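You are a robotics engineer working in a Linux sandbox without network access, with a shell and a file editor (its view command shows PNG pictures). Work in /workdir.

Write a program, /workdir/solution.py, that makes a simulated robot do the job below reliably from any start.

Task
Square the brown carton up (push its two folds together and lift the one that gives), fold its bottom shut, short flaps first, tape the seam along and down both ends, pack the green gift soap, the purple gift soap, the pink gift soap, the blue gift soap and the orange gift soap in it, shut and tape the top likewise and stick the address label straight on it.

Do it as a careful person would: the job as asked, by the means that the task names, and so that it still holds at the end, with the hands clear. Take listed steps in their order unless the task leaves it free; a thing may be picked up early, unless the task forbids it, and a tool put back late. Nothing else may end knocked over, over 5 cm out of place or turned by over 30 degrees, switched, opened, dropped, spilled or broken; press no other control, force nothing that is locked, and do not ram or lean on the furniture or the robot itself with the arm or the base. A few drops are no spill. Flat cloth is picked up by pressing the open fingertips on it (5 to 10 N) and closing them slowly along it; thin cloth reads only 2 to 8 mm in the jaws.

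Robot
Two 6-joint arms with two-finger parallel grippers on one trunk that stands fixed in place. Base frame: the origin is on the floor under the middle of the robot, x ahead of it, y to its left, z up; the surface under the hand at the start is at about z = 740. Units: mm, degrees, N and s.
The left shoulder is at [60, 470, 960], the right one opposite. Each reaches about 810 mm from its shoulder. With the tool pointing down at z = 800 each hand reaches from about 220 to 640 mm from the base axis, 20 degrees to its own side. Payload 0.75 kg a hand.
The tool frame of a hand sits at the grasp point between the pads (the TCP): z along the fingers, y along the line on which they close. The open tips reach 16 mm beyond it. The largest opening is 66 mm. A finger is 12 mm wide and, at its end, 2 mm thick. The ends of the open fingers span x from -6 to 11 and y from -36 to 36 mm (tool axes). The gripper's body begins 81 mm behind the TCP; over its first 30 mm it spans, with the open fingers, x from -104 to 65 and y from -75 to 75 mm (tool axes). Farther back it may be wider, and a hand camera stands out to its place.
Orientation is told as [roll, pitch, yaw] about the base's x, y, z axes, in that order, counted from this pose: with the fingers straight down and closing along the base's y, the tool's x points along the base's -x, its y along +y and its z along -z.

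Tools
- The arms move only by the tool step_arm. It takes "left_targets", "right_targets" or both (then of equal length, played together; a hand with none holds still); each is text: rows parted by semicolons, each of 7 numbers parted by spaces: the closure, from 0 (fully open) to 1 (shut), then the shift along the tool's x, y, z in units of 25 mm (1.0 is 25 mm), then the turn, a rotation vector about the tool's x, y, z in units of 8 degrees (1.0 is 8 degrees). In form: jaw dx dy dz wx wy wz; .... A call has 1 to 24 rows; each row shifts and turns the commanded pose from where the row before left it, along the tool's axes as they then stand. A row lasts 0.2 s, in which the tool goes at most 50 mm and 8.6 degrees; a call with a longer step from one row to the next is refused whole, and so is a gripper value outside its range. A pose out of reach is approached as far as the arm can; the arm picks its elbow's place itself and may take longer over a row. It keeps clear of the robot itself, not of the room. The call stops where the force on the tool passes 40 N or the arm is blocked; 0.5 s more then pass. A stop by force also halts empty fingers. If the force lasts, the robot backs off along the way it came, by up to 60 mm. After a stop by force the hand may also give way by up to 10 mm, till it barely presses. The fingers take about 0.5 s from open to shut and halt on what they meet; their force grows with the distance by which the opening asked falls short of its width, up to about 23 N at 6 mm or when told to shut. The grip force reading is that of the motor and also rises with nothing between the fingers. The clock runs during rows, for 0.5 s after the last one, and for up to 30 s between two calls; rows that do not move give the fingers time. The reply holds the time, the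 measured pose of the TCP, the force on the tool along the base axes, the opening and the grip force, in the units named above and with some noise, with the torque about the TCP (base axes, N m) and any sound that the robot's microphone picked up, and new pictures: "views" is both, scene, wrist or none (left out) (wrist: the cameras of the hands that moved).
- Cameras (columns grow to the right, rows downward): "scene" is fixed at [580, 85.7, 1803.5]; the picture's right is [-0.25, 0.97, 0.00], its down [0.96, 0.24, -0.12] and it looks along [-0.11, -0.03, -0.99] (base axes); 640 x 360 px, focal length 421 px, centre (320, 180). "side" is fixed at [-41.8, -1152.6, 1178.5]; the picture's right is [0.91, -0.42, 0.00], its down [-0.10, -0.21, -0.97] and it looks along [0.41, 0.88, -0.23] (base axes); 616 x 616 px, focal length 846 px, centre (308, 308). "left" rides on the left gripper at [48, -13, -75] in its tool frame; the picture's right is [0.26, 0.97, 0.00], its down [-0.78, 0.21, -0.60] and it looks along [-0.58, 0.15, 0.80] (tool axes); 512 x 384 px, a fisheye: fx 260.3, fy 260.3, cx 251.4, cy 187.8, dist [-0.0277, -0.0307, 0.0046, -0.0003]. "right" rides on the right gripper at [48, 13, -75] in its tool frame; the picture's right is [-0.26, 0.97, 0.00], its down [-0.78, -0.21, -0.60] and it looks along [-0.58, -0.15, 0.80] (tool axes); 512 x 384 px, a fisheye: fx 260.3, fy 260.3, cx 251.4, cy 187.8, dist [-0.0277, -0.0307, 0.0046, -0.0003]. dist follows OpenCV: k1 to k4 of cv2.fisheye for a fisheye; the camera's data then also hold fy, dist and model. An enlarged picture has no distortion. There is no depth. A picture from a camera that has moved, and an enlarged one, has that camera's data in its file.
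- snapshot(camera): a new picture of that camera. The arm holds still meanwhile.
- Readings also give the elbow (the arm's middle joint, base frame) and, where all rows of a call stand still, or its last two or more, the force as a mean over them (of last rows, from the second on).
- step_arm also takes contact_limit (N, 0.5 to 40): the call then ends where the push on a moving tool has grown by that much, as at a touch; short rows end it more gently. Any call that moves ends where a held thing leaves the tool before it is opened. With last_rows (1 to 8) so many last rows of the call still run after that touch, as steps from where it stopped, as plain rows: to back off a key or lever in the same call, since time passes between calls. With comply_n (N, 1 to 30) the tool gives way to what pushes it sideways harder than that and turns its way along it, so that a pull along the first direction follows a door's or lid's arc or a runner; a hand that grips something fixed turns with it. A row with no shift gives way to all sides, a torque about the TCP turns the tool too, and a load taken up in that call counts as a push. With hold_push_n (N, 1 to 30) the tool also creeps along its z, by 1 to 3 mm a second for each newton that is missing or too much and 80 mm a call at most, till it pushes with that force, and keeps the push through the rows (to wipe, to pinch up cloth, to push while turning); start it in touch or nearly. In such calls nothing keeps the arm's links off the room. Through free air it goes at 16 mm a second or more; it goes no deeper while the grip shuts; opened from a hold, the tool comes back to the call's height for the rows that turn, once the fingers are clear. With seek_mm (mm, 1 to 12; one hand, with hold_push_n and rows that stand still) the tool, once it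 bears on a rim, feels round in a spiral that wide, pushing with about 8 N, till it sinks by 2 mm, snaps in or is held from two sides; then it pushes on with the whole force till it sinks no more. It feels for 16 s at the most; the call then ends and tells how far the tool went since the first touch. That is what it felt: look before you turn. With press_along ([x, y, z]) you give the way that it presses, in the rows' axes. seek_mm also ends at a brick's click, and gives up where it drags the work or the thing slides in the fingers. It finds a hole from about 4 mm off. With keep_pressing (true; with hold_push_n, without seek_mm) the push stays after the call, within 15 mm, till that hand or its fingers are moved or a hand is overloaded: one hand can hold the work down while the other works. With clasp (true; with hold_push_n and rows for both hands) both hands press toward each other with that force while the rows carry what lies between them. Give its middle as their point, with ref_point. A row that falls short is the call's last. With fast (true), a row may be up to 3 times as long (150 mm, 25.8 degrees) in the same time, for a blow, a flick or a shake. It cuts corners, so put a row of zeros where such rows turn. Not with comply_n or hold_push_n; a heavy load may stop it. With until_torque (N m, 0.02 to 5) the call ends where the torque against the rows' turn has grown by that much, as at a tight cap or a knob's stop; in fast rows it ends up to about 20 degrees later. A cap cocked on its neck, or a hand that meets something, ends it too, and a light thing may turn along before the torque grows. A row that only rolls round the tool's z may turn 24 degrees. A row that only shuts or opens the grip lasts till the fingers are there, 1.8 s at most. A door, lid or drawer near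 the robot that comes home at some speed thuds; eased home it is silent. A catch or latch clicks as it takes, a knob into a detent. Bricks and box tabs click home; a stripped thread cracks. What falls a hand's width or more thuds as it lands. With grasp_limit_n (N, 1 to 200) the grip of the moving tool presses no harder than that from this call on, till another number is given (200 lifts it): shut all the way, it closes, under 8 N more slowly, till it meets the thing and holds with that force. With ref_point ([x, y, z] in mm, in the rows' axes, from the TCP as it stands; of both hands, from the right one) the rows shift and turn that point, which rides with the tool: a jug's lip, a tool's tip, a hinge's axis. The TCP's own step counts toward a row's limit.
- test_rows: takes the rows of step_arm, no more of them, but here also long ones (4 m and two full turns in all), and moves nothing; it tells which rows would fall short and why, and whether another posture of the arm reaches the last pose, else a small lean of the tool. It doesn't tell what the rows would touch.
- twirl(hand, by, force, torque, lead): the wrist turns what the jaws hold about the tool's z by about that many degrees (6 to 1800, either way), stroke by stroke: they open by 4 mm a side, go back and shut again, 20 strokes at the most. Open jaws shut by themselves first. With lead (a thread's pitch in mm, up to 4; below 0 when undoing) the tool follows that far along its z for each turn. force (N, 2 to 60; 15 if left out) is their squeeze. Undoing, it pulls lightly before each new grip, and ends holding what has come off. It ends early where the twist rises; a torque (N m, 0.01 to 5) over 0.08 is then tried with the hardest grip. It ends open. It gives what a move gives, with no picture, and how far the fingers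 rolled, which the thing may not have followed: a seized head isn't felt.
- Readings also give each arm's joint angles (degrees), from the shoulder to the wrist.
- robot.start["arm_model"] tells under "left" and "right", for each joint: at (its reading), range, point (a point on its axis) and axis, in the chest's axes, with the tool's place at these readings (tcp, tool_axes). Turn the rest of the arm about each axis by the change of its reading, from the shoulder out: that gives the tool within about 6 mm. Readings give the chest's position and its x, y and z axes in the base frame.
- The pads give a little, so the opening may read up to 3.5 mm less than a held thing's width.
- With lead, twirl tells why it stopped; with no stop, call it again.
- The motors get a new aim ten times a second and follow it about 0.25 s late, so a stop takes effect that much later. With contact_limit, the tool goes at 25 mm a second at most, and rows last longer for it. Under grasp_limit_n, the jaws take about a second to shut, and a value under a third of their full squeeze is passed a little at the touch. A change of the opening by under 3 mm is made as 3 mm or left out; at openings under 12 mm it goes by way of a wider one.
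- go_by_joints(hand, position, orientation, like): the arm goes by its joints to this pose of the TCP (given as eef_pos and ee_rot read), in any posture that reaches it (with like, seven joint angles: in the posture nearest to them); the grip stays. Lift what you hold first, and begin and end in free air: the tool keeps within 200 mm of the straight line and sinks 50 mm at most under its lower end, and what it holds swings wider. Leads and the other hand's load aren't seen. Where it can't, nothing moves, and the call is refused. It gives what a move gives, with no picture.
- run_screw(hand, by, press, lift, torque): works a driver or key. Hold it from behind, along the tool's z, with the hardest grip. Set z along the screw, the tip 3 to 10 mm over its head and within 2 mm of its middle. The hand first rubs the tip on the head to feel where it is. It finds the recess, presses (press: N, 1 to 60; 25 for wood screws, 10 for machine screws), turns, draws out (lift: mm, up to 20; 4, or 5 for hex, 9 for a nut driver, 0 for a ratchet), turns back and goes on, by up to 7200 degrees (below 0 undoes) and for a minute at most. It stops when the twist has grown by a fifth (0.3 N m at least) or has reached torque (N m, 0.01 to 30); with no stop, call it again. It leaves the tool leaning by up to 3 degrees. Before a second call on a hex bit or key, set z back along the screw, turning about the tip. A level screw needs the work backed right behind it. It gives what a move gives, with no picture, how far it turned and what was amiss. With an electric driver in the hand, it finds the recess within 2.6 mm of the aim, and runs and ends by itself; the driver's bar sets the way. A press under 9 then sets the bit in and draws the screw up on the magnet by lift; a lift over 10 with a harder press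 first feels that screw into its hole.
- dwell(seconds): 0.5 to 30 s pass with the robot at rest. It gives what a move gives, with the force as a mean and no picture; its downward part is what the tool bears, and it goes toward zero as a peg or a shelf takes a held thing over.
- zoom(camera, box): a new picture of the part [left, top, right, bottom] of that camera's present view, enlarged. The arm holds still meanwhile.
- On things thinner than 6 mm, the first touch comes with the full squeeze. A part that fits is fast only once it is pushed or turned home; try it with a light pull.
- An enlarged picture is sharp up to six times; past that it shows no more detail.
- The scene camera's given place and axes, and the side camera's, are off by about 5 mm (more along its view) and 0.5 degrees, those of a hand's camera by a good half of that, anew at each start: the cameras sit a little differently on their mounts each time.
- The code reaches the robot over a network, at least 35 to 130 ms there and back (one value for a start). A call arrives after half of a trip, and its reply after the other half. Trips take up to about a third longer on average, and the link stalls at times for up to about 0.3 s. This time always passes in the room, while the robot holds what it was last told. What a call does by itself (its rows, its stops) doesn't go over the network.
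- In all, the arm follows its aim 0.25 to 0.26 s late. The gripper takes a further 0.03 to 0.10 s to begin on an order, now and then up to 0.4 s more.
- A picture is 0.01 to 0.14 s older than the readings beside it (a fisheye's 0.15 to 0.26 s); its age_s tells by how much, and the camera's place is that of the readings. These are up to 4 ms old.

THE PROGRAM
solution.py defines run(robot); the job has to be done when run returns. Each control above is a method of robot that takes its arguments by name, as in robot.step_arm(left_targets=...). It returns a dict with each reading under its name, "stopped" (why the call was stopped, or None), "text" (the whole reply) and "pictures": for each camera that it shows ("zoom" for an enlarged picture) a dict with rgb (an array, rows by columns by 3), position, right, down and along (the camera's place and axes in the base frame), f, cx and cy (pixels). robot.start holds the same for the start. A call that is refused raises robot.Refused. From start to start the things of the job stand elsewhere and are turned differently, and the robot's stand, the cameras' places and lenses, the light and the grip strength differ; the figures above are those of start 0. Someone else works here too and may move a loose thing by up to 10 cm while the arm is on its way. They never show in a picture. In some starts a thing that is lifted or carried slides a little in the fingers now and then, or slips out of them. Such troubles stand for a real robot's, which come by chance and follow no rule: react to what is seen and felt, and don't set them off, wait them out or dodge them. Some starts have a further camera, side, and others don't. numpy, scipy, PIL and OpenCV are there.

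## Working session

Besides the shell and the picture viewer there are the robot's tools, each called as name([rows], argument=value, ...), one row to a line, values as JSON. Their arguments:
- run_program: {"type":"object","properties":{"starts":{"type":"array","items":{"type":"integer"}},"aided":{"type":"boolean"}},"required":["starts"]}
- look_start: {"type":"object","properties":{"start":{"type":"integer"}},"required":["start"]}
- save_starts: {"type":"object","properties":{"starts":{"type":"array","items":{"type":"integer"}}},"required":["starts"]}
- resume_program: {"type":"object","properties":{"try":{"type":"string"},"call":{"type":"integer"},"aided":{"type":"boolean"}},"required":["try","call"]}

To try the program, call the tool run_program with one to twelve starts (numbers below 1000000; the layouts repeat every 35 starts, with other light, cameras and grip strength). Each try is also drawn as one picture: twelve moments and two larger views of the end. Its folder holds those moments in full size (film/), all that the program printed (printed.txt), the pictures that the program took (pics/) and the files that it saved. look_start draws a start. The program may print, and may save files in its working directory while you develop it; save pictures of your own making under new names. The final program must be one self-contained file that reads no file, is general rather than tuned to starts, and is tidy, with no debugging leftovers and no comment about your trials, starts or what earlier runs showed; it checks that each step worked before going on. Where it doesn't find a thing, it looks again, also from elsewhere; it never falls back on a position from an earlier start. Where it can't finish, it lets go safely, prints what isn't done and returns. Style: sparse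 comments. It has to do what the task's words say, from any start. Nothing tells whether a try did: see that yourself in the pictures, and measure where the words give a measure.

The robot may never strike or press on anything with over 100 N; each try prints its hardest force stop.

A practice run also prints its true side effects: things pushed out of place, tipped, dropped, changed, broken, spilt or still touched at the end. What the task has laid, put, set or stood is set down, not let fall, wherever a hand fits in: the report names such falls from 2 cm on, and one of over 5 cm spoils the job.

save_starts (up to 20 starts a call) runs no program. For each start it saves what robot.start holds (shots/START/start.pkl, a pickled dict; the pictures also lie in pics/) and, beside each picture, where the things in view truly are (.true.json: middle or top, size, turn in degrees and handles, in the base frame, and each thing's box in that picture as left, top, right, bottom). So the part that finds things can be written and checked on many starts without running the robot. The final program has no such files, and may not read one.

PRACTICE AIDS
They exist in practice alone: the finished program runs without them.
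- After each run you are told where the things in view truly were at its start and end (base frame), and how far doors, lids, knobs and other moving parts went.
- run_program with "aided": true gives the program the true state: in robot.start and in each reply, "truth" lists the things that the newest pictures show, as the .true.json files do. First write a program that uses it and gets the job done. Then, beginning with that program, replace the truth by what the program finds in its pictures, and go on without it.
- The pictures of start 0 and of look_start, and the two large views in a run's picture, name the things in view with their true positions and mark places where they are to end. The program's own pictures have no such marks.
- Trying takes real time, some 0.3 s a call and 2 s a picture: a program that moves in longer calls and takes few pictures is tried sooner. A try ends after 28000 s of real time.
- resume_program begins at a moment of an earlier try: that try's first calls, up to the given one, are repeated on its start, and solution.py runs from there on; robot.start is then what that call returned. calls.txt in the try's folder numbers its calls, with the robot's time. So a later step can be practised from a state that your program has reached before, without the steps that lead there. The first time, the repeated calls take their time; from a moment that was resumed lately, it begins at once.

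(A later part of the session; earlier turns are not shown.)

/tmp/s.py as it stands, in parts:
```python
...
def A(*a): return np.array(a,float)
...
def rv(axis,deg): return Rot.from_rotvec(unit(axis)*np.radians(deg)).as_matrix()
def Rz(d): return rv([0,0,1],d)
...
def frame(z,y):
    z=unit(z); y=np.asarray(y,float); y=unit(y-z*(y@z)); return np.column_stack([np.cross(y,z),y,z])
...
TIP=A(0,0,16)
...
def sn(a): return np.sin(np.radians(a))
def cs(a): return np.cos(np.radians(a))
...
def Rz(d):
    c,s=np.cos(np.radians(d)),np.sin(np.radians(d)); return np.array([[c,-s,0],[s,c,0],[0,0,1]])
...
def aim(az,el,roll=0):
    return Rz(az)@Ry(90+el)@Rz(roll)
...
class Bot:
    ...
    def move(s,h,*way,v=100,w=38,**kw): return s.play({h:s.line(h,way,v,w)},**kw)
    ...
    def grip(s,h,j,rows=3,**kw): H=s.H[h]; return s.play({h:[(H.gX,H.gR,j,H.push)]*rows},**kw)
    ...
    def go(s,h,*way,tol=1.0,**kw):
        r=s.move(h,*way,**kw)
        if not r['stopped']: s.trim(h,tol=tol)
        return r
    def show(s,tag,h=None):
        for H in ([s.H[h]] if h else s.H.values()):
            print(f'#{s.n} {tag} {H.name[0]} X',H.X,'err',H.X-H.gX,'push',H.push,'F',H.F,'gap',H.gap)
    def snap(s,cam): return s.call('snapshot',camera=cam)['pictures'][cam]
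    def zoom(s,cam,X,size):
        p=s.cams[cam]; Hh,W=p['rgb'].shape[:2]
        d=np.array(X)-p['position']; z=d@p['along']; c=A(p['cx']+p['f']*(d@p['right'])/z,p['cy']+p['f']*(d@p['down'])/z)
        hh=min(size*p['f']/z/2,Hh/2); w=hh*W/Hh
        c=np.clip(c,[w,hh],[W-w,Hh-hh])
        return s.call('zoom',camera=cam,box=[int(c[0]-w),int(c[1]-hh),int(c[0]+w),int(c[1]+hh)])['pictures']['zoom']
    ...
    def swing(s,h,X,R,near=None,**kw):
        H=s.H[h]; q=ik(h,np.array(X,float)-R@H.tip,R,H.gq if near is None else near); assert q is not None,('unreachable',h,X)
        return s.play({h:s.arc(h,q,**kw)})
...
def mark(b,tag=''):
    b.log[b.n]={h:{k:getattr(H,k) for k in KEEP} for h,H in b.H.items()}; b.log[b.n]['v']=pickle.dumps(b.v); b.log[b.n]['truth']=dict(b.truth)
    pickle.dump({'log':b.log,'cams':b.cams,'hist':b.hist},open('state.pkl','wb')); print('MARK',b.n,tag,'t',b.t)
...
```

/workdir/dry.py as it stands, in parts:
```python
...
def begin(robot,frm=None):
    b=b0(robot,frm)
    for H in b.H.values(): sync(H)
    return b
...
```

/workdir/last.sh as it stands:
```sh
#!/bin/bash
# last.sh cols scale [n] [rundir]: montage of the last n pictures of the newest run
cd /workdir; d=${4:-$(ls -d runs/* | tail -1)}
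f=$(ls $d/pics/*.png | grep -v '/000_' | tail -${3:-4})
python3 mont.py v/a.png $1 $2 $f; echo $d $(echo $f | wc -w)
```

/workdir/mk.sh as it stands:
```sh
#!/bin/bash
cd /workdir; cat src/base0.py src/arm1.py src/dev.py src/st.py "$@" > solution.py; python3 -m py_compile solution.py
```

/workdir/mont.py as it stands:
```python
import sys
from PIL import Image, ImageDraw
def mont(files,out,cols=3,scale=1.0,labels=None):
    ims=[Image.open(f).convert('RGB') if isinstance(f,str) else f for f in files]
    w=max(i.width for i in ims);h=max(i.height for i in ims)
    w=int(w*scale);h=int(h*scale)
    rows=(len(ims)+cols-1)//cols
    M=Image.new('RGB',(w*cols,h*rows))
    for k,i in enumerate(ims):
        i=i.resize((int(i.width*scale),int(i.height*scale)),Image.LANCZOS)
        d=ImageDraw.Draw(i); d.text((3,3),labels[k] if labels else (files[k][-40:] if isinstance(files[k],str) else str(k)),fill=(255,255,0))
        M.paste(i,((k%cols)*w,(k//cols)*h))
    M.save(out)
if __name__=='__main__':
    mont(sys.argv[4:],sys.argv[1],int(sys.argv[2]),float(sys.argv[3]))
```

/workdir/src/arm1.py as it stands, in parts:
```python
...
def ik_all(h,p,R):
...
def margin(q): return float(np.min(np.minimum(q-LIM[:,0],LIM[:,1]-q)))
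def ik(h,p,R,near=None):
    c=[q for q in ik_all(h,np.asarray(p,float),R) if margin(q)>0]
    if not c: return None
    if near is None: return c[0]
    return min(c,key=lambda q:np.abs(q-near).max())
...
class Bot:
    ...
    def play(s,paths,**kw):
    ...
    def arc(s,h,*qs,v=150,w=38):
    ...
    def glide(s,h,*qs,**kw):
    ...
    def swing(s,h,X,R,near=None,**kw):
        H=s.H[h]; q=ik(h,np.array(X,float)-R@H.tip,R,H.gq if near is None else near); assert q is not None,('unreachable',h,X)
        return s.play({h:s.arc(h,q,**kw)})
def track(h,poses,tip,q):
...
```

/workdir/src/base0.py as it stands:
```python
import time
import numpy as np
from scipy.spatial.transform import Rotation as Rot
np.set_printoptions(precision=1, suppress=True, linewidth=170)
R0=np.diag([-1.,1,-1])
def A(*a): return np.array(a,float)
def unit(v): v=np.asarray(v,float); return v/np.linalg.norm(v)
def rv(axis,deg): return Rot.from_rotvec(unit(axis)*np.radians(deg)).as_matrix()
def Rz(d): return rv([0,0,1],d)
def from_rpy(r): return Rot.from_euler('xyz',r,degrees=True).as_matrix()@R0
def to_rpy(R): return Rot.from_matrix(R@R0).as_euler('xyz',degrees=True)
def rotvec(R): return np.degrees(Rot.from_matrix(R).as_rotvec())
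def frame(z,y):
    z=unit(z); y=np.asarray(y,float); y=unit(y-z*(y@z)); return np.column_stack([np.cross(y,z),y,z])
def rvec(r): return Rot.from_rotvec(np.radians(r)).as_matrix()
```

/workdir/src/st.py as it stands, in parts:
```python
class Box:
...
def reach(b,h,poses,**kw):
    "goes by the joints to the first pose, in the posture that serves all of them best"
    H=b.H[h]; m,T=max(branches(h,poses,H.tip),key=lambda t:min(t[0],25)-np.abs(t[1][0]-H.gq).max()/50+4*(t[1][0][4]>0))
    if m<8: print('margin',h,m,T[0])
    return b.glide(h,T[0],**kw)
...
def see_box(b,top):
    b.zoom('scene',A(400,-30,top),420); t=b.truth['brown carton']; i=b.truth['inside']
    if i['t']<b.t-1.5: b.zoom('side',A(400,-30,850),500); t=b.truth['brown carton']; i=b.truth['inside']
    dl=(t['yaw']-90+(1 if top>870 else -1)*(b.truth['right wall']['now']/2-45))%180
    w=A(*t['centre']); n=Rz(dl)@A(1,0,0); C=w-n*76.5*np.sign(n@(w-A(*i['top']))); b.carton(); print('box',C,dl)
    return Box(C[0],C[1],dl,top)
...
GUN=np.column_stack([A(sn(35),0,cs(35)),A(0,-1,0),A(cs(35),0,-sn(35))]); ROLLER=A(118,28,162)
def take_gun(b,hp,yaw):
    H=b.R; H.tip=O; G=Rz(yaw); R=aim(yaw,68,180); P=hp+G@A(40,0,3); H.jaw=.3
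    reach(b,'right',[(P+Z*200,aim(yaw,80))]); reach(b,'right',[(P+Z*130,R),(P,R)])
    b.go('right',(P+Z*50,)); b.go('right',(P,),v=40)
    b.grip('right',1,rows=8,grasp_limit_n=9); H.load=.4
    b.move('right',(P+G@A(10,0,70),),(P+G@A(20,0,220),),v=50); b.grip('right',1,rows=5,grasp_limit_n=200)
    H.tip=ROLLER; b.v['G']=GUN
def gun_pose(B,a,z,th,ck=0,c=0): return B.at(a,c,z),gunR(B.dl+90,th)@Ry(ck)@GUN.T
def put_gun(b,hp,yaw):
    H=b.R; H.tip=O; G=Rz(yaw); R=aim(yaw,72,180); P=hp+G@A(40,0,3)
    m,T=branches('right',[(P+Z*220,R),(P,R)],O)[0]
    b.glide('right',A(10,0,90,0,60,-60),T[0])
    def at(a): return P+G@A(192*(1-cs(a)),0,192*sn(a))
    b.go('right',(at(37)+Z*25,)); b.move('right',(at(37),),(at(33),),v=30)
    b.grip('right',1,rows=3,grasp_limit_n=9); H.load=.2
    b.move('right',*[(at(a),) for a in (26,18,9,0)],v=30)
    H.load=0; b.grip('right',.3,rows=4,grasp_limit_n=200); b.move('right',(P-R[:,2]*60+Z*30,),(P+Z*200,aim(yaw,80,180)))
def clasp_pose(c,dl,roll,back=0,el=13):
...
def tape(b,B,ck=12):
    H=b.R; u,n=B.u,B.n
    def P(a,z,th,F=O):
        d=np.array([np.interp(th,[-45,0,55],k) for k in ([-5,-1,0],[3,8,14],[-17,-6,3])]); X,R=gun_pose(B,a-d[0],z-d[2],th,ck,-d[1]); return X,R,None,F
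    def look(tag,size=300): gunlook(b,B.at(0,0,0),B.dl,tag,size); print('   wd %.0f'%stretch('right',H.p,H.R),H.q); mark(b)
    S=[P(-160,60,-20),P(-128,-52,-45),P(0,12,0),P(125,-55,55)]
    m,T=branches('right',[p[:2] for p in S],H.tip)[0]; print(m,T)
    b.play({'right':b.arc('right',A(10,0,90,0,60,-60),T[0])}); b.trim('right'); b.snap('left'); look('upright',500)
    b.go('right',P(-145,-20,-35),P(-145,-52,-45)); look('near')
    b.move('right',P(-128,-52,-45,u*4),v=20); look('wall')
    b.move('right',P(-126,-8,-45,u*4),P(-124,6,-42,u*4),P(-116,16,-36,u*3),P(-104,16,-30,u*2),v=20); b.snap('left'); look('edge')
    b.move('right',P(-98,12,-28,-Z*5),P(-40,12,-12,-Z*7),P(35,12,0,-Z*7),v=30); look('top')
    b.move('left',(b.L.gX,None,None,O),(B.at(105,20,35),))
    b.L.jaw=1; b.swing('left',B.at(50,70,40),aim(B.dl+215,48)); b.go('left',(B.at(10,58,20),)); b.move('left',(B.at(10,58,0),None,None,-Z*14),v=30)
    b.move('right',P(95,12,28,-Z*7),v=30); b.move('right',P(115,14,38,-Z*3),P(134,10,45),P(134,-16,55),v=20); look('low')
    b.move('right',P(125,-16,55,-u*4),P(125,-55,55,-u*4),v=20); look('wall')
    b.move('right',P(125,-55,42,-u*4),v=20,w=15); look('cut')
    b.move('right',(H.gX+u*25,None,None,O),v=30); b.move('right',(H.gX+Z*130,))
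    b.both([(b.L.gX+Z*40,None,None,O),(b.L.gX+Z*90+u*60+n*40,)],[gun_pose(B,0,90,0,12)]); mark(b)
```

View /workdir/v/a.png

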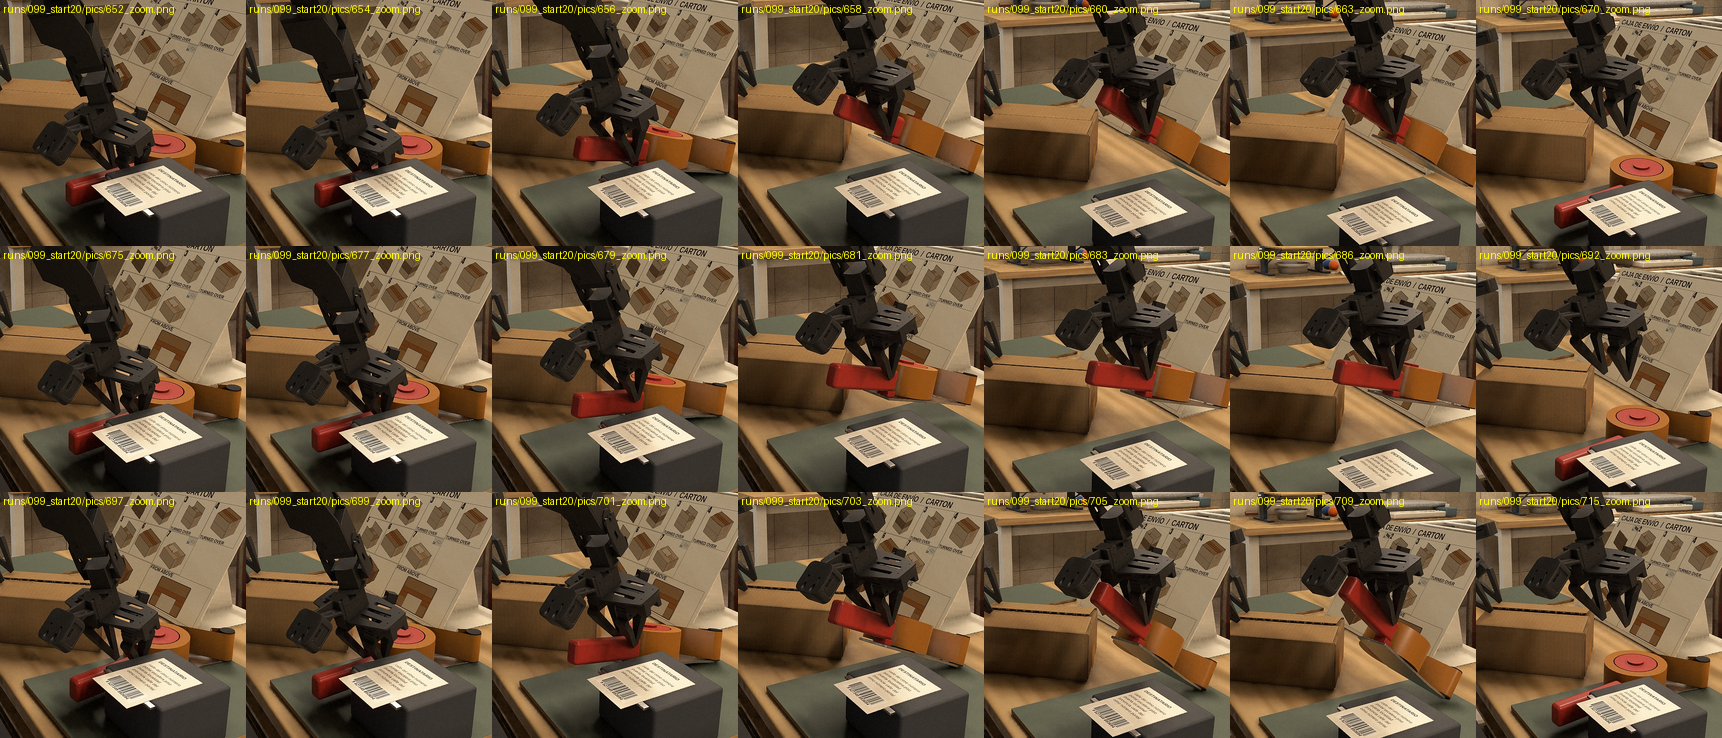

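```bash
cd /workdir
python3 - <<'E'
s=open('src/st.py').read()
a=s.index("def take_gun"); e=s.index("def gun_pose")
s=s[:a]+'''def take_gun(b,hp,yaw):
    H=b.R; H.tip=O; G=Rz(yaw); R=rv(G[:,0],-6)@aim(yaw,72,180); P=hp+G@A(42,0,4); H.jaw=.4
    def at(a): return P+G@A(190*(1-cs(a)),0,190*sn(a))
    reach(b,'right',[(P+Z*200,aim(yaw,80))]); reach(b,'right',[(P+Z*130,R),(P,R)])
    b.go('right',(P+Z*50,)); b.go('right',(P,),v=40); b.show('at gun','right')
    b.grip('right',1,rows=8,grasp_limit_n=15); H.load=.4
    b.move('right',*[(at(a),) for a in (15,28,40)],(at(40)+Z*15,),v=60); b.grip('right',1,rows=5,grasp_limit_n=200); b.move('right',(at(40)+Z*95,))
    H.tip=ROLLER; b.v['G']=GUN
'''+s[e:]
s=s.replace("H=b.R; H.tip=O; G=Rz(yaw); R=aim(yaw,72,180); P=hp+G@A(40,0,3)\n","H=b.R; H.tip=O; G=Rz(yaw); R=aim(yaw,72,180); P=hp+G@A(34,12,0)\n")
s=s.replace("H.load=0; b.grip('right',.3,rows=4,grasp_limit_n=200); b.move('right',(P-R[:,2]*60+Z*30,),(P+Z*200,aim(yaw,80,180)))","H.load=0; b.grip('right',.45,rows=4,grasp_limit_n=200); b.move('right',(P-R[:,2]*60+Z*30,),(P+Z*200,aim(yaw,80,180)))")
s=s.replace("b.go('right',P(-145,-20,-35),P(-145,-52,-45)); look('near')","b.go('right',P(-145,-15,-40),P(-145,-46,-52)); look('near')")
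s=s.replace("b.move('right',P(-128,-52,-45,u*4),v=20); look('wall')","b.move('right',P(-127,-46,-52,u*4),v=20); look('wall'); b.move('right',P(-126,-25,-52,u*4),v=20); print('-25')")
s=s.replace("b.move('right',P(-126,-8,-45,u*4),P(-124,6,-42,u*4),P(-116,16,-36,u*3),P(-104,16,-30,u*2),v=20)","b.move('right',P(-126,-8,-52,u*4),v=20); print('-8'); b.move('right',P(-124,6,-46,u*4),P(-116,16,-38,u*3),P(-104,16,-30,u*2),v=20)")
s+='''def take_label(b,c,ps,el=14):
    H=b.R; H.tip=O; R=frame(aim(ps+75,el)[:,2],Z); P=c+Rz(ps)@A(-49,-24,2); d=R[:,2]
    H.jaw=.65; reach(b,'right',[(P-d*60+Z*150,R),(P,R)]); print(H.q)
    b.go('right',(P-d*50,)); b.go('right',(P,),v=40); b.grip('right',1,rows=5)
    b.move('right',(P+Z*20,),(P+Z*70-Rz(ps)@A(10,0,0),),v=30); b.move('right',(P+Z*170,))
    H.tip=R.T@(c-P); return R.T@Rz(ps)
'''
open('src/st.py','w').write(s)
E
cat > src/e2.py <<'E'
def run(robot):
    b=begin(robot,('096_start20',571)); B=Box(*b.v['B']); H=b.R
    take_gun(b,A(370,-336,778),3); mark(b)
    if H.gap<15 and 'Fake' not in str(robot): return
    tape(b,B); put_gun(b,A(364,-334,778),1); mark(b)
    b.swing('left',B.at(230,0,0),aim(B.dl-90,35)); b.snap('left'); b.swing('left',B.at(150,100,100),aim(B.dl-90,50))
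    G=take_label(b,A(372,-439,824),1); b.v['LG']=G; mark(b)
    RQ=Rz(B.dl-90)@G.T; Q=B.at(0,-35,0)
    reach(b,'right',[(Q+Z*170,RQ),(Q,RQ)]); b.go('right',(Q+Z*60,)); b.zoom('side',B.at(0,0,30),350); b.zoom('scene',B.at(0,0,30),300); b.snap('right'); b.snap('left'); print(b.truth['address label'],H.q,H.X); mark(b)
E
./mk.sh src/e2.py; BOX=400,-68,52 python3 dry.py | grep -v wd;  rm -f v/a.png
```

```text
25.713636372507167 [[  8.5  21.8  69.5  47.   68.  -45.9]
 [  2.5  44.3  68.7  64.9  74.1 -54. ]
 [ 43.3  -2.7 107.4  14.5  29.4 -19.3]
 [100.2  37.9  86.4 -73.3  73.1  57.8]]
-25
-8
  !line 228/448 left margin 39 q6 2 step 7 [  41.8   30.9   89.4 -129.6  -41.9   96.3] [401.6  26.6 886.9]
  !line 228/465 left margin 28 q6 3 step 7 [  87.2   19.1  133.  -107.2   41.2  146.9] [204.9  76.4 844.2]
[-49.7   7.6 127.   54.2 103.5 -53.5]
{'name': 'address label', 'centre': [372.0, -439.0, 824.0], 'size': [76.0, 114.0, 0.0], 'yaw': -89.0, 'tilt': 0, 'foot_top_z': [823.0, 825.0], 't': 793.5} [  67.1   20.9  134.9 -145.    55.4 -104. ] [377.8 -98.  895. ]
dry ok
```

```bash
cd /workdir && python3 - <<'E'
s=open('src/arm1.py').read()
s=s.replace("H=s.H[h]; q=ik(h,np.array(X,float)-R@H.tip,R,H.gq if near is None else near); assert q is not None,('unreachable',h,X)\n        return s.play({h:s.arc(h,q,**kw)})",
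"H=s.H[h]; c=[q for q in ik_all(h,np.array(X,float)-R@H.tip,R) if margin(q)>0]; assert c,('unreachable',h,X)\n        return s.glide(h,min(c,key=lambda q:np.abs(q-H.gq).max()+100*(q[4]*H.gq[4]<0)),**kw)")
open('src/arm1.py','w').write(s)
s=open('src/e2.py').read()
s=s.replace("    b.swing('left',B.at(230,0,0),aim(B.dl-90,35)); b.snap('left'); b.swing('left',B.at(150,100,100),aim(B.dl-90,50))\n","")
open('src/e2.py','w').write(s)
E
./mk.sh src/e2.py; BOX=400,-68,52 python3 dry.py | grep '!\|dry\|Err';  rm -f v/a.png
```

```text
dry ok
```

resume_program(try="096_start20", call=571, aided=true)

```text
start 20: the program ran to its end; ended at 934 s after 78 calls; force stops 0; side effects: parcel label is still touched; picture: runs/100_start20/film.png
truly, at the start (base frame, mm): brown carton middle [478.0, 74.0, 742.0], turned -85.0 degrees; green gift soap middle [615.0, 306.0, 764.0], turned 100.0 degrees; brown carton inside top [438.0, 70.0, 818.0], turned -85.0 degrees; purple gift soap middle [602.0, 415.0, 764.0], turned 93.0 degrees; pink gift soap middle [531.0, 296.0, 764.0], turned 95.0 degrees; blue gift soap middle [517.0, 405.0, 764.0], turned 102.0 degrees; orange gift soap middle [440.0, 340.0, 764.0], turned 99.0 degrees; address label middle [372.0, -438.0, 824.0], turned -89.0 degrees; brown carton back bottom flap middle [408.0, -83.0, 751.0], turned to 0.0 degrees (shut 90.0, open 0.0); brown carton right bottom flap middle [415.0, -118.0, 744.0], turned to -0.0 degrees (shut 90.0, open 0.0); brown carton front bottom flap middle [394.0, 66.0, 742.0], turned to 0.0 degrees (shut 90.0, open 0.0); brown carton back wall middle [491.0, -76.0, 751.0], turned to 178.0 degrees (shut 90.0, open 0.0); brown carton left bottom flap middle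 [395.0, 101.0, 748.0], turned to 0.0 degrees (shut 90.0, open 0.0); brown carton right wall middle [495.0, -111.0, 744.0], turned to 2.0 degrees (shut 90.0, open 0.0); soap board middle [524.0, 351.0, 744.0], turned 97.0 degrees; brown carton left wall middle [474.0, 109.0, 748.0], turned to 2.0 degrees (shut 90.0, open 0.0)
truly, at the end (base frame, mm): brown carton middle [447.0, -13.0, 787.0], turned -40.0 degrees; address label middle [372.0, -101.0, 880.0], turned -127.0 degrees; brown carton back top flap middle [377.0, -105.0, 833.0], turned to 90.3 degrees (shut 90.0, open 0.0); brown carton left top flap middle [344.0, -26.0, 829.0], turned to 89.9 degrees (shut 90.0, open 0.0); brown carton back wall middle [352.0, -134.0, 787.0], turned to 91.9 degrees (shut 90.0, open 0.0); brown carton front top flap middle [423.0, -43.0, 833.0], turned to 90.3 degrees (shut 90.0, open 0.0); brown carton left wall middle [314.0, -2.0, 787.0], turned to 88.1 degrees (shut 90.0, open 0.0); brown carton right top flap middle [456.0, -122.0, 829.0], turned to 89.9 degrees (shut 90.0, open 0.0); brown carton left bottom flap middle [344.0, -26.0, 745.0], turned to 89.7 degrees (shut 90.0, open 0.0); brown carton back bottom flap middle [377.0, -105.0, 742.0], turned to 90.0 degrees (shut 90.0, open 0.0); brown carton right wall middle [486.0, -146.0, 787.0], turned to 88.1 degrees (shut 90.0, open 0.0); red tape gun middle [452.0, -301.0, 778.0], turned 3.0 degrees; carton leaflet middle [733.0, -10.0, 873.0], turned -90.0 degrees; tape board middle [450.0, -371.0, 744.0], turned -89.0 degrees; soap board middle [524.0, 351.0, 744.0], turned 97.0 degrees; label feeder middle [398.0, -438.0, 786.0], turned -89.0 degrees
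truly, parts that move: brown carton back bottom flap turns from 90 (shut) to 0 (open) degrees: 0 at the start, 0 to 90 on the way, 90 at the end; brown carton right bottom flap turns from 90 (shut) to 0 (open) degrees: -0 at the start, -0 to -0 on the way, -0 at the end; brown carton front bottom flap turns from 90 (shut) to 0 (open) degrees: 0 at the start, 0 to 0 on the way, 0 at the end; brown carton back wall turns from 90 (shut) to 0 (open) degrees: 178 at the start, 91.9 to 178 on the way, 91.9 at the end; brown carton left bottom flap turns from 90 (shut) to 0 (open) degrees: 0 at the start, 0 to 89.7 on the way, 89.7 at the end; brown carton right wall turns from 90 (shut) to 0 (open) degrees: 2 at the start, 2 to 88.1 on the way, 88.1 at the end; brown carton left wall turns from 90 (shut) to 0 (open) degrees: 2 at the start, 2 to 88.1 on the way, 88.1 at the end; brown carton left top flap turns from 90 (shut) to 0 (open) degrees: 89.7 at the start, 89.7 to 90 on the way, 89.9 at the end
#580 at gun r X [ 412.2 -333.3  782.3] err [0.3 0.5 0.3] push [0. 0. 0.] F [-6.5 -4.3  3. ] gap 40.0
MARK 584  t 821.3
25.713636372507167 [[  8.5  21.8  69.5  47.   68.  -45.9]
 [  2.5  44.3  68.7  64.9  74.1 -54. ]
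 [ 43.3  -2.7 107.4  14.5  29.4 -19.3]
 [100.2  37.9  86.4 -73.3  73.1  57.8]]
589 upright unz read [-158.5   -5.    70.9] true [-164.     2.9   71.2] tilt -17 cock 13 push [0. 0. 0.] res [ 0.1 -0.  -0.1] F [-3.8  3.9 -9.2] gap 21.7
   wd 530 [  8.5  21.9  69.3  47.   68.  -45.9]
MARK 589  t 828.8
593 near unz read [-138.7   -2.8  -29.8] true [-141.2   -1.2  -35.2] tilt -49 cock 11 push [0. 0. 0.] res [-0.3 -0.3  0.3] F [ 1.2 -1.6  0. ] gap 21.7
   wd 562 [ -0.1  54.1  55.2  66.5  81.6 -47.2]
MARK 593  t 833.0
NOTE 594 heard: rip
595 wall unz read [-124.3   -1.5  -27.9] true [-130.5    2.7  -37.8] tilt -47 cock 13 push [ 4. -0.  0.] res [ 1.1 -3.   2.1] F [-22.3  12.8 -10.1] gap 21.8
   wd 546 [  0.8  50.1  62.5  67.8  79.  -51. ]
MARK 595  t 834.7
-25
NOTE 597 heard: rip
-8
NOTE 598 heard: rip
600 edge unz read [-84.4   1.1  34.3] true [-94.9   5.4  26.4] tilt -26 cock 12 push [ 2. -0.  0.] res [-2.7 -0.9  0.9] F [-13.1  12.9  -6.1] gap 21.8
   wd 496 [ 10.3  23.1  81.3  57.5  64.8 -50.4]
MARK 600  t 840.8
NOTE 601 heard: rip, rip, rip
603 top unz read [ 34.  -13.8  13.4] true [29.5 -6.  16.9] tilt 3 cock 12 push [ 0.  0. -7.] res [ 0.1  3.2 -1.4] F [-0.8  9.1 -1.9] gap 21.7
   wd 402 [ 49.1  -3.2 108.3   5.4  29.2  -7.4]
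MARK 603  t 847.2
NOTE 606 heard: rip
NOTE 610 heard: rip
612 low unz read [139.5 -13.  -20. ] true [144.2  -1.4  -7.2] tilt 57 cock 15 push [0. 0. 0.] res [-0.7 -2.1  2.3] F [-9.9 -8.  -1.2] gap 21.7
   wd 492 [101.   34.8  82.6 -70.9  75.4  53. ]
MARK 612  t 864.2
614 wall unz read [119.7 -13.4 -56.8] true [128.3  -1.7 -48.4] tilt 57 cock 14 push [-4.  0.  0.] res [ 1.  -2.5  2.8] F [3.6 0.1 0.5] gap 21.8
   wd 482 [ 99.7  38.   85.9 -73.3  73.9  58.9]
MARK 614  t 867.5
NOTE 615 heard: snap
616 cut unz read [121.5  -9.3 -51.4] true [129.3   1.7 -43. ] tilt 44 cock 15 push [-4.  0.  0.] res [-0.1 -2.8  2.1] F [12.9 10.4 -9.1] gap 21.8
   wd 452 [ 95.1  26.4  94.9 -70.3  63.3  62.5]
MARK 616  t 869.2
MARK 619  t 875.6
MARK 630  t 898.8
[-49.5   7.9 126.8  54.2 103.7 -53.6]
MARK 639  t 918.6
{'name': 'address label', 'centre': [372.0, -101.0, 880.0], 'size': [76.0, 114.0, 0.0], 'yaw': -127.0, 'tilt': 21, 'foot_top_z': [859.0, 902.0], 't': 933.7} [  67.    20.8  134.9 -144.9   55.1 -104.2] [378.1 -98.4 894. ]
MARK 649  t 933.7
```

```bash
cd /workdir && head -5 $(ls -d runs/* | tail -1)/printed.txt; ./last.sh 5 0.6 15
```

```text
#580 at gun r X [ 412.2 -333.3  782.3] err [0.3 0.5 0.3] push [0. 0. 0.] F [-6.5 -4.3  3. ] gap 40.0
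MARK 584  t 821.3
25.713636372507167 [[  8.5  21.8  69.5  47.   68.  -45.9]
 [  2.5  44.3  68.7  64.9  74.1 -54. ]
 [ 43.3  -2.7 107.4  14.5  29.4 -19.3]
runs/100_start20 15
```

View /workdir/v/a.png

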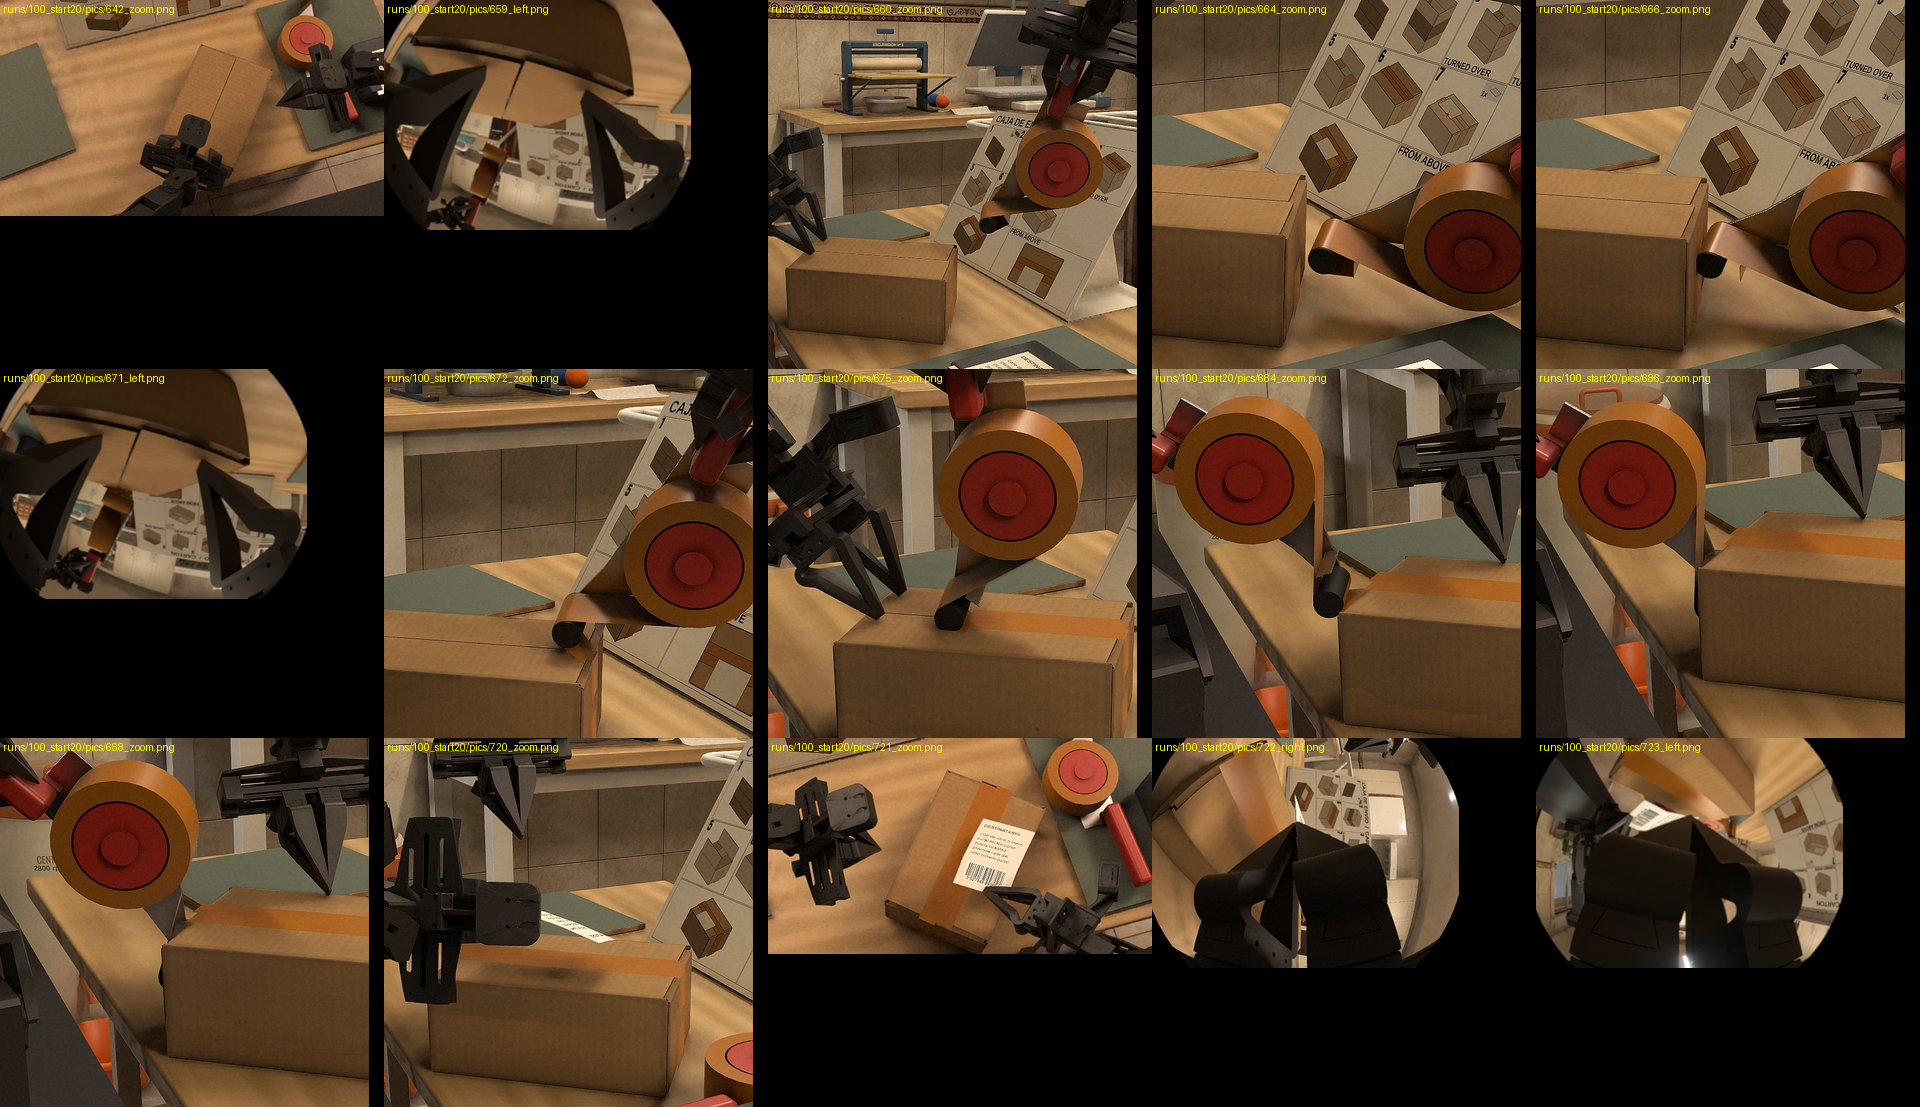

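```bash
cd /workdir
cat > src/e2.py <<'E'
def run(robot):
    b=begin(robot,('100_start20',649)); B=see_box(b,835); H=b.R; L=b.L; G=b.v['LG']
    def look(tag):
        b.zoom('side',B.at(0,-20,10),300); t=b.truth['address label']; d=A(*t['centre'])-B.at(0,0,0)
        print(b.n,tag,'age %.0f'%(b.t-t['t']),A(d@B.u,d@B.n,d[2]),t['yaw']-B.dl,t['tilt'],t['foot_top_z'],'gap',H.gap,'err',H.X-H.gX,L.X-L.gX); mark(b)
    look('start')
    RQ=Rz(B.dl-90)@G.T; H.tip=O; Q=B.at(49,-35-24,0); up=lambda a:rv(B.n,-a)@RQ
    R=aim(B.dl+200,55); L.tip=TIP; L.jaw=1; reach(b,'left',[(B.at(-25,30,70),R),(B.at(-25,-30,0),R)])
    b.go('right',(Q+Z*45,up(10))); look('level'); b.go('right',(Q+Z*28,),v=30); look('28'); b.go('right',(Q+Z*14,),v=30); look('14')
    b.go('left',(B.at(-25,-32,30),)); b.move('left',(B.at(-25,-32,0),None,None,-Z*8),v=30); look('pinned')
    b.grip('right',.85,rows=3); look('open'); b.move('right',(H.gX-H.gR[:,2]*25,),v=20); look('out')
    b.move('right',(H.gX-H.gR[:,2]*25,),v=30); b.move('right',(H.gX+Z*60,)); look('away'); b.zoom('scene',B.at(0,0,0),220)
    b.move('left',(L.gX+Z*40,None,None,O),(B.at(0,90,80),)); look('free'); b.zoom('scene',B.at(0,0,0),220)
E
./mk.sh src/e2.py; BOX=400,-72,51 python3 dry.py | grep '!\|dry\|Err';  rm -f v/a.png
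```

```text
Traceback (most recent call last):
  File "/workdir/dry.py", line 28, in <module>
    M['run'](Fake()); print('dry ok')
    ~~~~~~~~^^^^^^^^
  File "/workdir/solution.py", line 469, in run
    b.go('left',(B.at(-25,-32,30),)); b.move('left',(B.at(-25,-32,0),None,None,-Z*8),v=30); look('pinned')
    ~~~~^^^^^^^^^^^^^^^^^^^^^^^^^^^^
  File "/workdir/solution.py", line 185, in go
    r=s.move(h,*way,**kw)
  File "/workdir/solution.py", line 149, in move
    def move(s,h,*way,v=100,w=38,**kw): return s.play({h:s.line(h,way,v,w)},**kw)
                                               ~~~~~~^^^^^^^^^^^^^^^^^^^^^^^^^^^^
  File "/workdir/dry.py", line 11, in play
    H=s.H[h]; rows=s.rows(H,v); Q=np.array([H.gq]+[w['gq'] for w in rows])
                   ~~~~~~^^^^^
  File "/workdir/solution.py", line 106, in rows
    assert q is not None,('unreachable',H.name,X,to_rpy(R))
           ^^^^^^^^^^^^^
AssertionError: ('unreachable', 'left', array([ 399.3, -112.6,  865. ]), array([  -0.,  -35., -109.]))
```

resume_program(try="100_start20", call=649, aided=true)

```text
start 20: the program crashed; ended at 947 s after 17 calls; force stops 0; side effects: parcel label is still touched; parcel back top is still touched; picture: runs/101_start20/film.png
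truly, at the start (base frame, mm): brown carton middle [478.0, 74.0, 742.0], turned -85.0 degrees; green gift soap middle [615.0, 306.0, 764.0], turned 100.0 degrees; brown carton inside top [438.0, 70.0, 818.0], turned -85.0 degrees; purple gift soap middle [602.0, 415.0, 764.0], turned 93.0 degrees; pink gift soap middle [531.0, 296.0, 764.0], turned 95.0 degrees; blue gift soap middle [517.0, 405.0, 764.0], turned 102.0 degrees; orange gift soap middle [440.0, 340.0, 764.0], turned 99.0 degrees; address label middle [372.0, -438.0, 824.0], turned -89.0 degrees; brown carton back bottom flap middle [408.0, -83.0, 751.0], turned to 0.0 degrees (shut 90.0, open 0.0); brown carton right bottom flap middle [415.0, -118.0, 744.0], turned to -0.0 degrees (shut 90.0, open 0.0); brown carton front bottom flap middle [394.0, 66.0, 742.0], turned to 0.0 degrees (shut 90.0, open 0.0); brown carton back wall middle [491.0, -76.0, 751.0], turned to 178.0 degrees (shut 90.0, open 0.0); brown carton left bottom flap middle [395.0, 101.0, 748.0], turned to 0.0 degrees (shut 90.0, open 0.0); brown carton right wall middle [495.0, -111.0, 744.0], turned to 2.0 degrees (shut 90.0, open 0.0); soap board middle [524.0, 351.0, 744.0], turned 97.0 degrees; brown carton left wall middle [474.0, 109.0, 748.0], turned to 2.0 degrees (shut 90.0, open 0.0)
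truly, at the end (base frame, mm): brown carton middle [447.0, -13.0, 787.0], turned -40.0 degrees; address label middle [373.0, -103.0, 848.0], turned -132.0 degrees; brown carton back top flap middle [377.0, -105.0, 833.0], turned to 90.2 degrees (shut 90.0, open 0.0); brown carton left top flap middle [344.0, -26.0, 829.0], turned to 89.9 degrees (shut 90.0, open 0.0); brown carton back wall middle [352.0, -134.0, 787.0], turned to 91.9 degrees (shut 90.0, open 0.0); brown carton front top flap middle [423.0, -43.0, 833.0], turned to 90.2 degrees (shut 90.0, open 0.0); brown carton left wall middle [314.0, -2.0, 787.0], turned to 88.1 degrees (shut 90.0, open 0.0); brown carton right top flap middle [456.0, -122.0, 829.0], turned to 89.9 degrees (shut 90.0, open 0.0); brown carton back bottom flap middle [377.0, -105.0, 742.0], turned to 90.0 degrees (shut 90.0, open 0.0); brown carton right wall middle [486.0, -146.0, 787.0], turned to 88.1 degrees (shut 90.0, open 0.0); red tape gun middle [447.0, -302.0, 778.0], turned 3.0 degrees; carton leaflet middle [733.0, -10.0, 873.0], turned -90.0 degrees; tape board middle [450.0, -371.0, 744.0], turned -89.0 degrees; label feeder middle [398.0, -438.0, 786.0], turned -89.0 degrees; soap board middle [524.0, 351.0, 744.0], turned 97.0 degrees
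truly, parts that move: brown carton back bottom flap turns from 90 (shut) to 0 (open) degrees: 0 at the start, 0 to 90 on the way, 90 at the end; brown carton right bottom flap turns from 90 (shut) to 0 (open) degrees: -0 at the start, -0 to -0 on the way, -0 at the end; brown carton front bottom flap turns from 90 (shut) to 0 (open) degrees: 0 at the start, 0 to 0 on the way, 0 at the end; brown carton back wall turns from 90 (shut) to 0 (open) degrees: 178 at the start, 91.9 to 178 on the way, 91.9 at the end; brown carton left bottom flap turns from 90 (shut) to 0 (open) degrees: 0 at the start, 0 to 0 on the way, 0 at the end; brown carton right wall turns from 90 (shut) to 0 (open) degrees: 2 at the start, 2 to 88.1 on the way, 88.1 at the end; brown carton left wall turns from 90 (shut) to 0 (open) degrees: 2 at the start, 2 to 88.1 on the way, 88.1 at the end; brown carton left top flap turns from 90 (shut) to 0 (open) degrees: 89.7 at the start, 89.7 to 90 on the way, 89.9 at the end
#651 carton rw=88 lw=88 bw=92 lb=90 bb=90 lt=90 rt=90 ft=90 bt=90 C[447.0, -13.0, 787.0] y-40 t90
box [398.8 -72.4 787. ] 50.94999999999999
652 start age 0 [  4.1 -37.5  47. ] -177.95 21 [861.0, 903.0] gap 0.3 err [-0.   0.8  0.6] [ 0.2 -1.3  0.5]
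MARK 652  t 934.3
margin left 2.5613398557322427 [ 45.   61.6  22.3  31.5  80.6 -65. ]
658 level age 0 [  0.3 -42.2  39. ] -182.95 16 [858.0, 889.0] gap 0.3 err [ 0.7 -1.7 -2.6] [-0.3 -0.5 -0.6]
MARK 658  t 940.7
662 28 age 0 [  1.5 -40.6  27. ] -182.95 15 [848.0, 876.0] gap 0.3 err [ 0.6 -0.   2.2] [-0.3 -0.5 -0.6]
MARK 662  t 944.0
666 14 age 0 [  0.8 -40.   13. ] -182.95 15 [834.0, 862.0] gap 0.1 err [ 1.6 -0.8  1.7] [-0.3 -0.5 -0.6]
MARK 666  t 947.3
Traceback (most recent call last):
  File "solution.py", line 469, in run
    b.go('left',(B.at(-25,-32,30),)); b.move('left',(B.at(-25,-32,0),None,None,-Z*8),v=30); look('pinned')
    ~~~~^^^^^^^^^^^^^^^^^^^^^^^^^^^^
  File "solution.py", line 185, in go
    r=s.move(h,*way,**kw)
  File "solution.py", line 149, in move
    def move(s,h,*way,v=100,w=38,**kw): return s.play({h:s.line(h,way,v,w)},**kw)
                                               ~~~~~~^^^^^^^^^^^^^^^^^^^^^^^^^^^^
  File "solution.py", line 117, in play
    paths={h:s.rows(s.H[h],v) for h,v in paths.items()}
             ~~~~~~^^^^^^^^^^
  File "solution.py", line 106, in rows
    assert q is not None,('unreachable',H.name,X,to_rpy(R))
           ^^^^^^^^^^^^^
AssertionError: ('unreachable', 'left', array([ 398.1, -113. ,  865. ]), array([   0.,  -35., -109.]))
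```

```bash
cd /workdir && ./last.sh 4 0.7 11
```

```text
runs/101_start20 7
```

View /workdir/v/a.png

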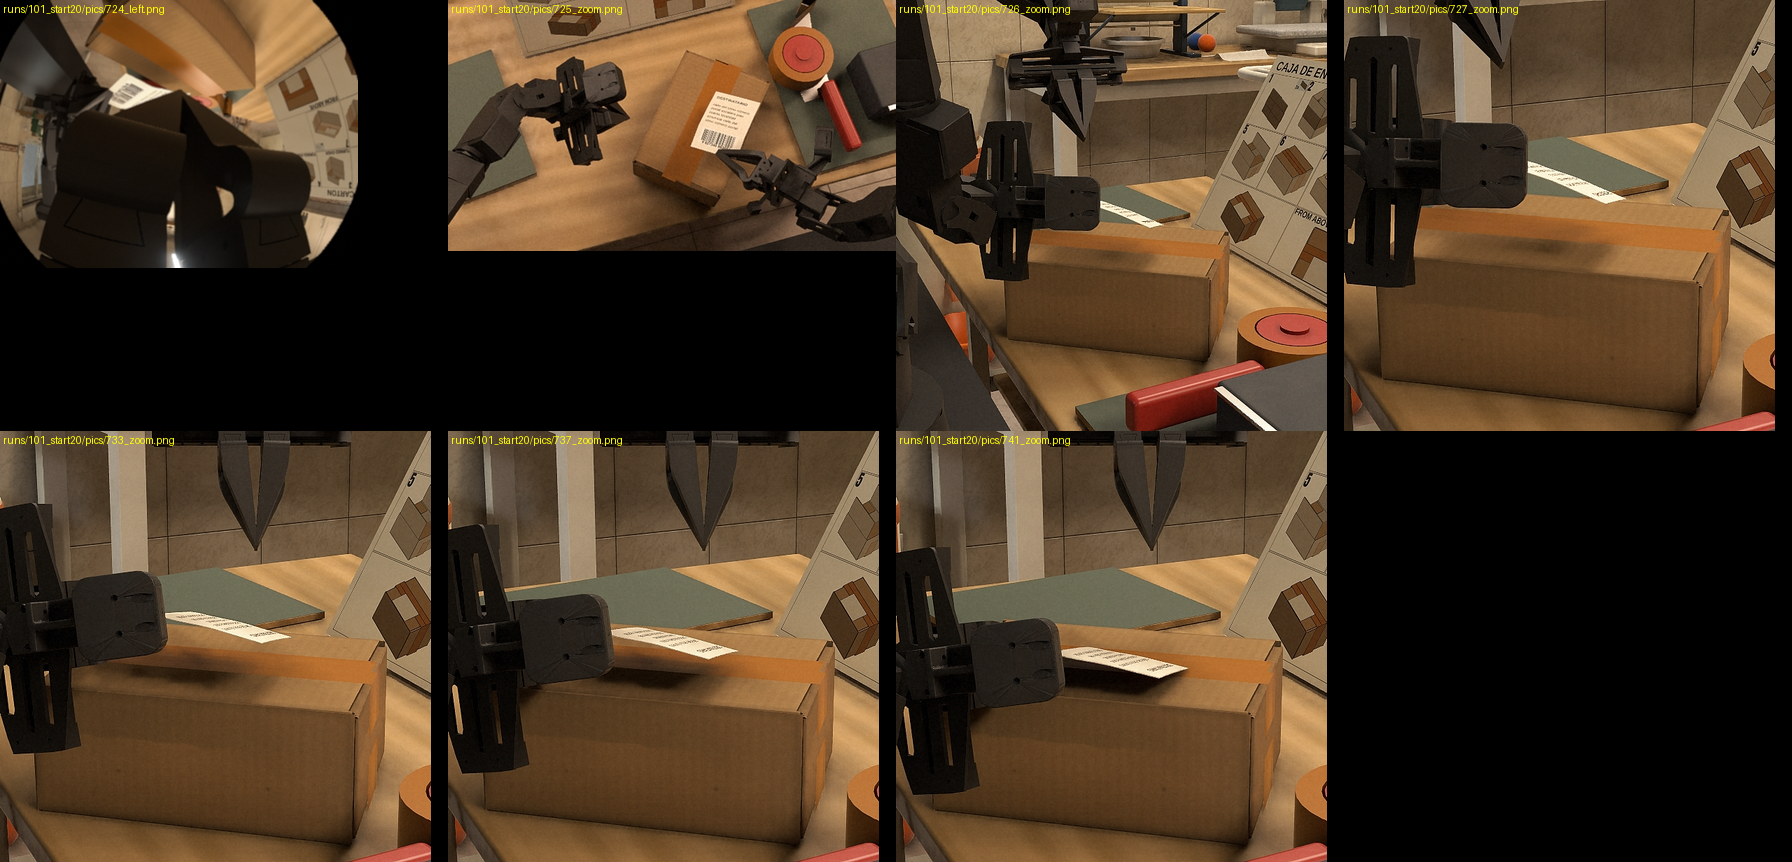

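```bash
cd /workdir && python3 - <<'E'
s=open('src/e2.py').read()
s=s.replace("('100_start20',649)); B=see_box(b,835)","('100_start20',649)); B=Box(398.8,-72.4,51,835)").replace("R=aim(B.dl+200,55)","R=aim(-62,46)")
s=s.replace("look('start')","").replace("look('level'); ","").replace("look('28'); ","")
open('src/e2.py','w').write(s)
E
./mk.sh src/e2.py; python3 dry.py | grep '!\|dry\|Err';  rm -f v/a.png
```

```text
dry ok
```

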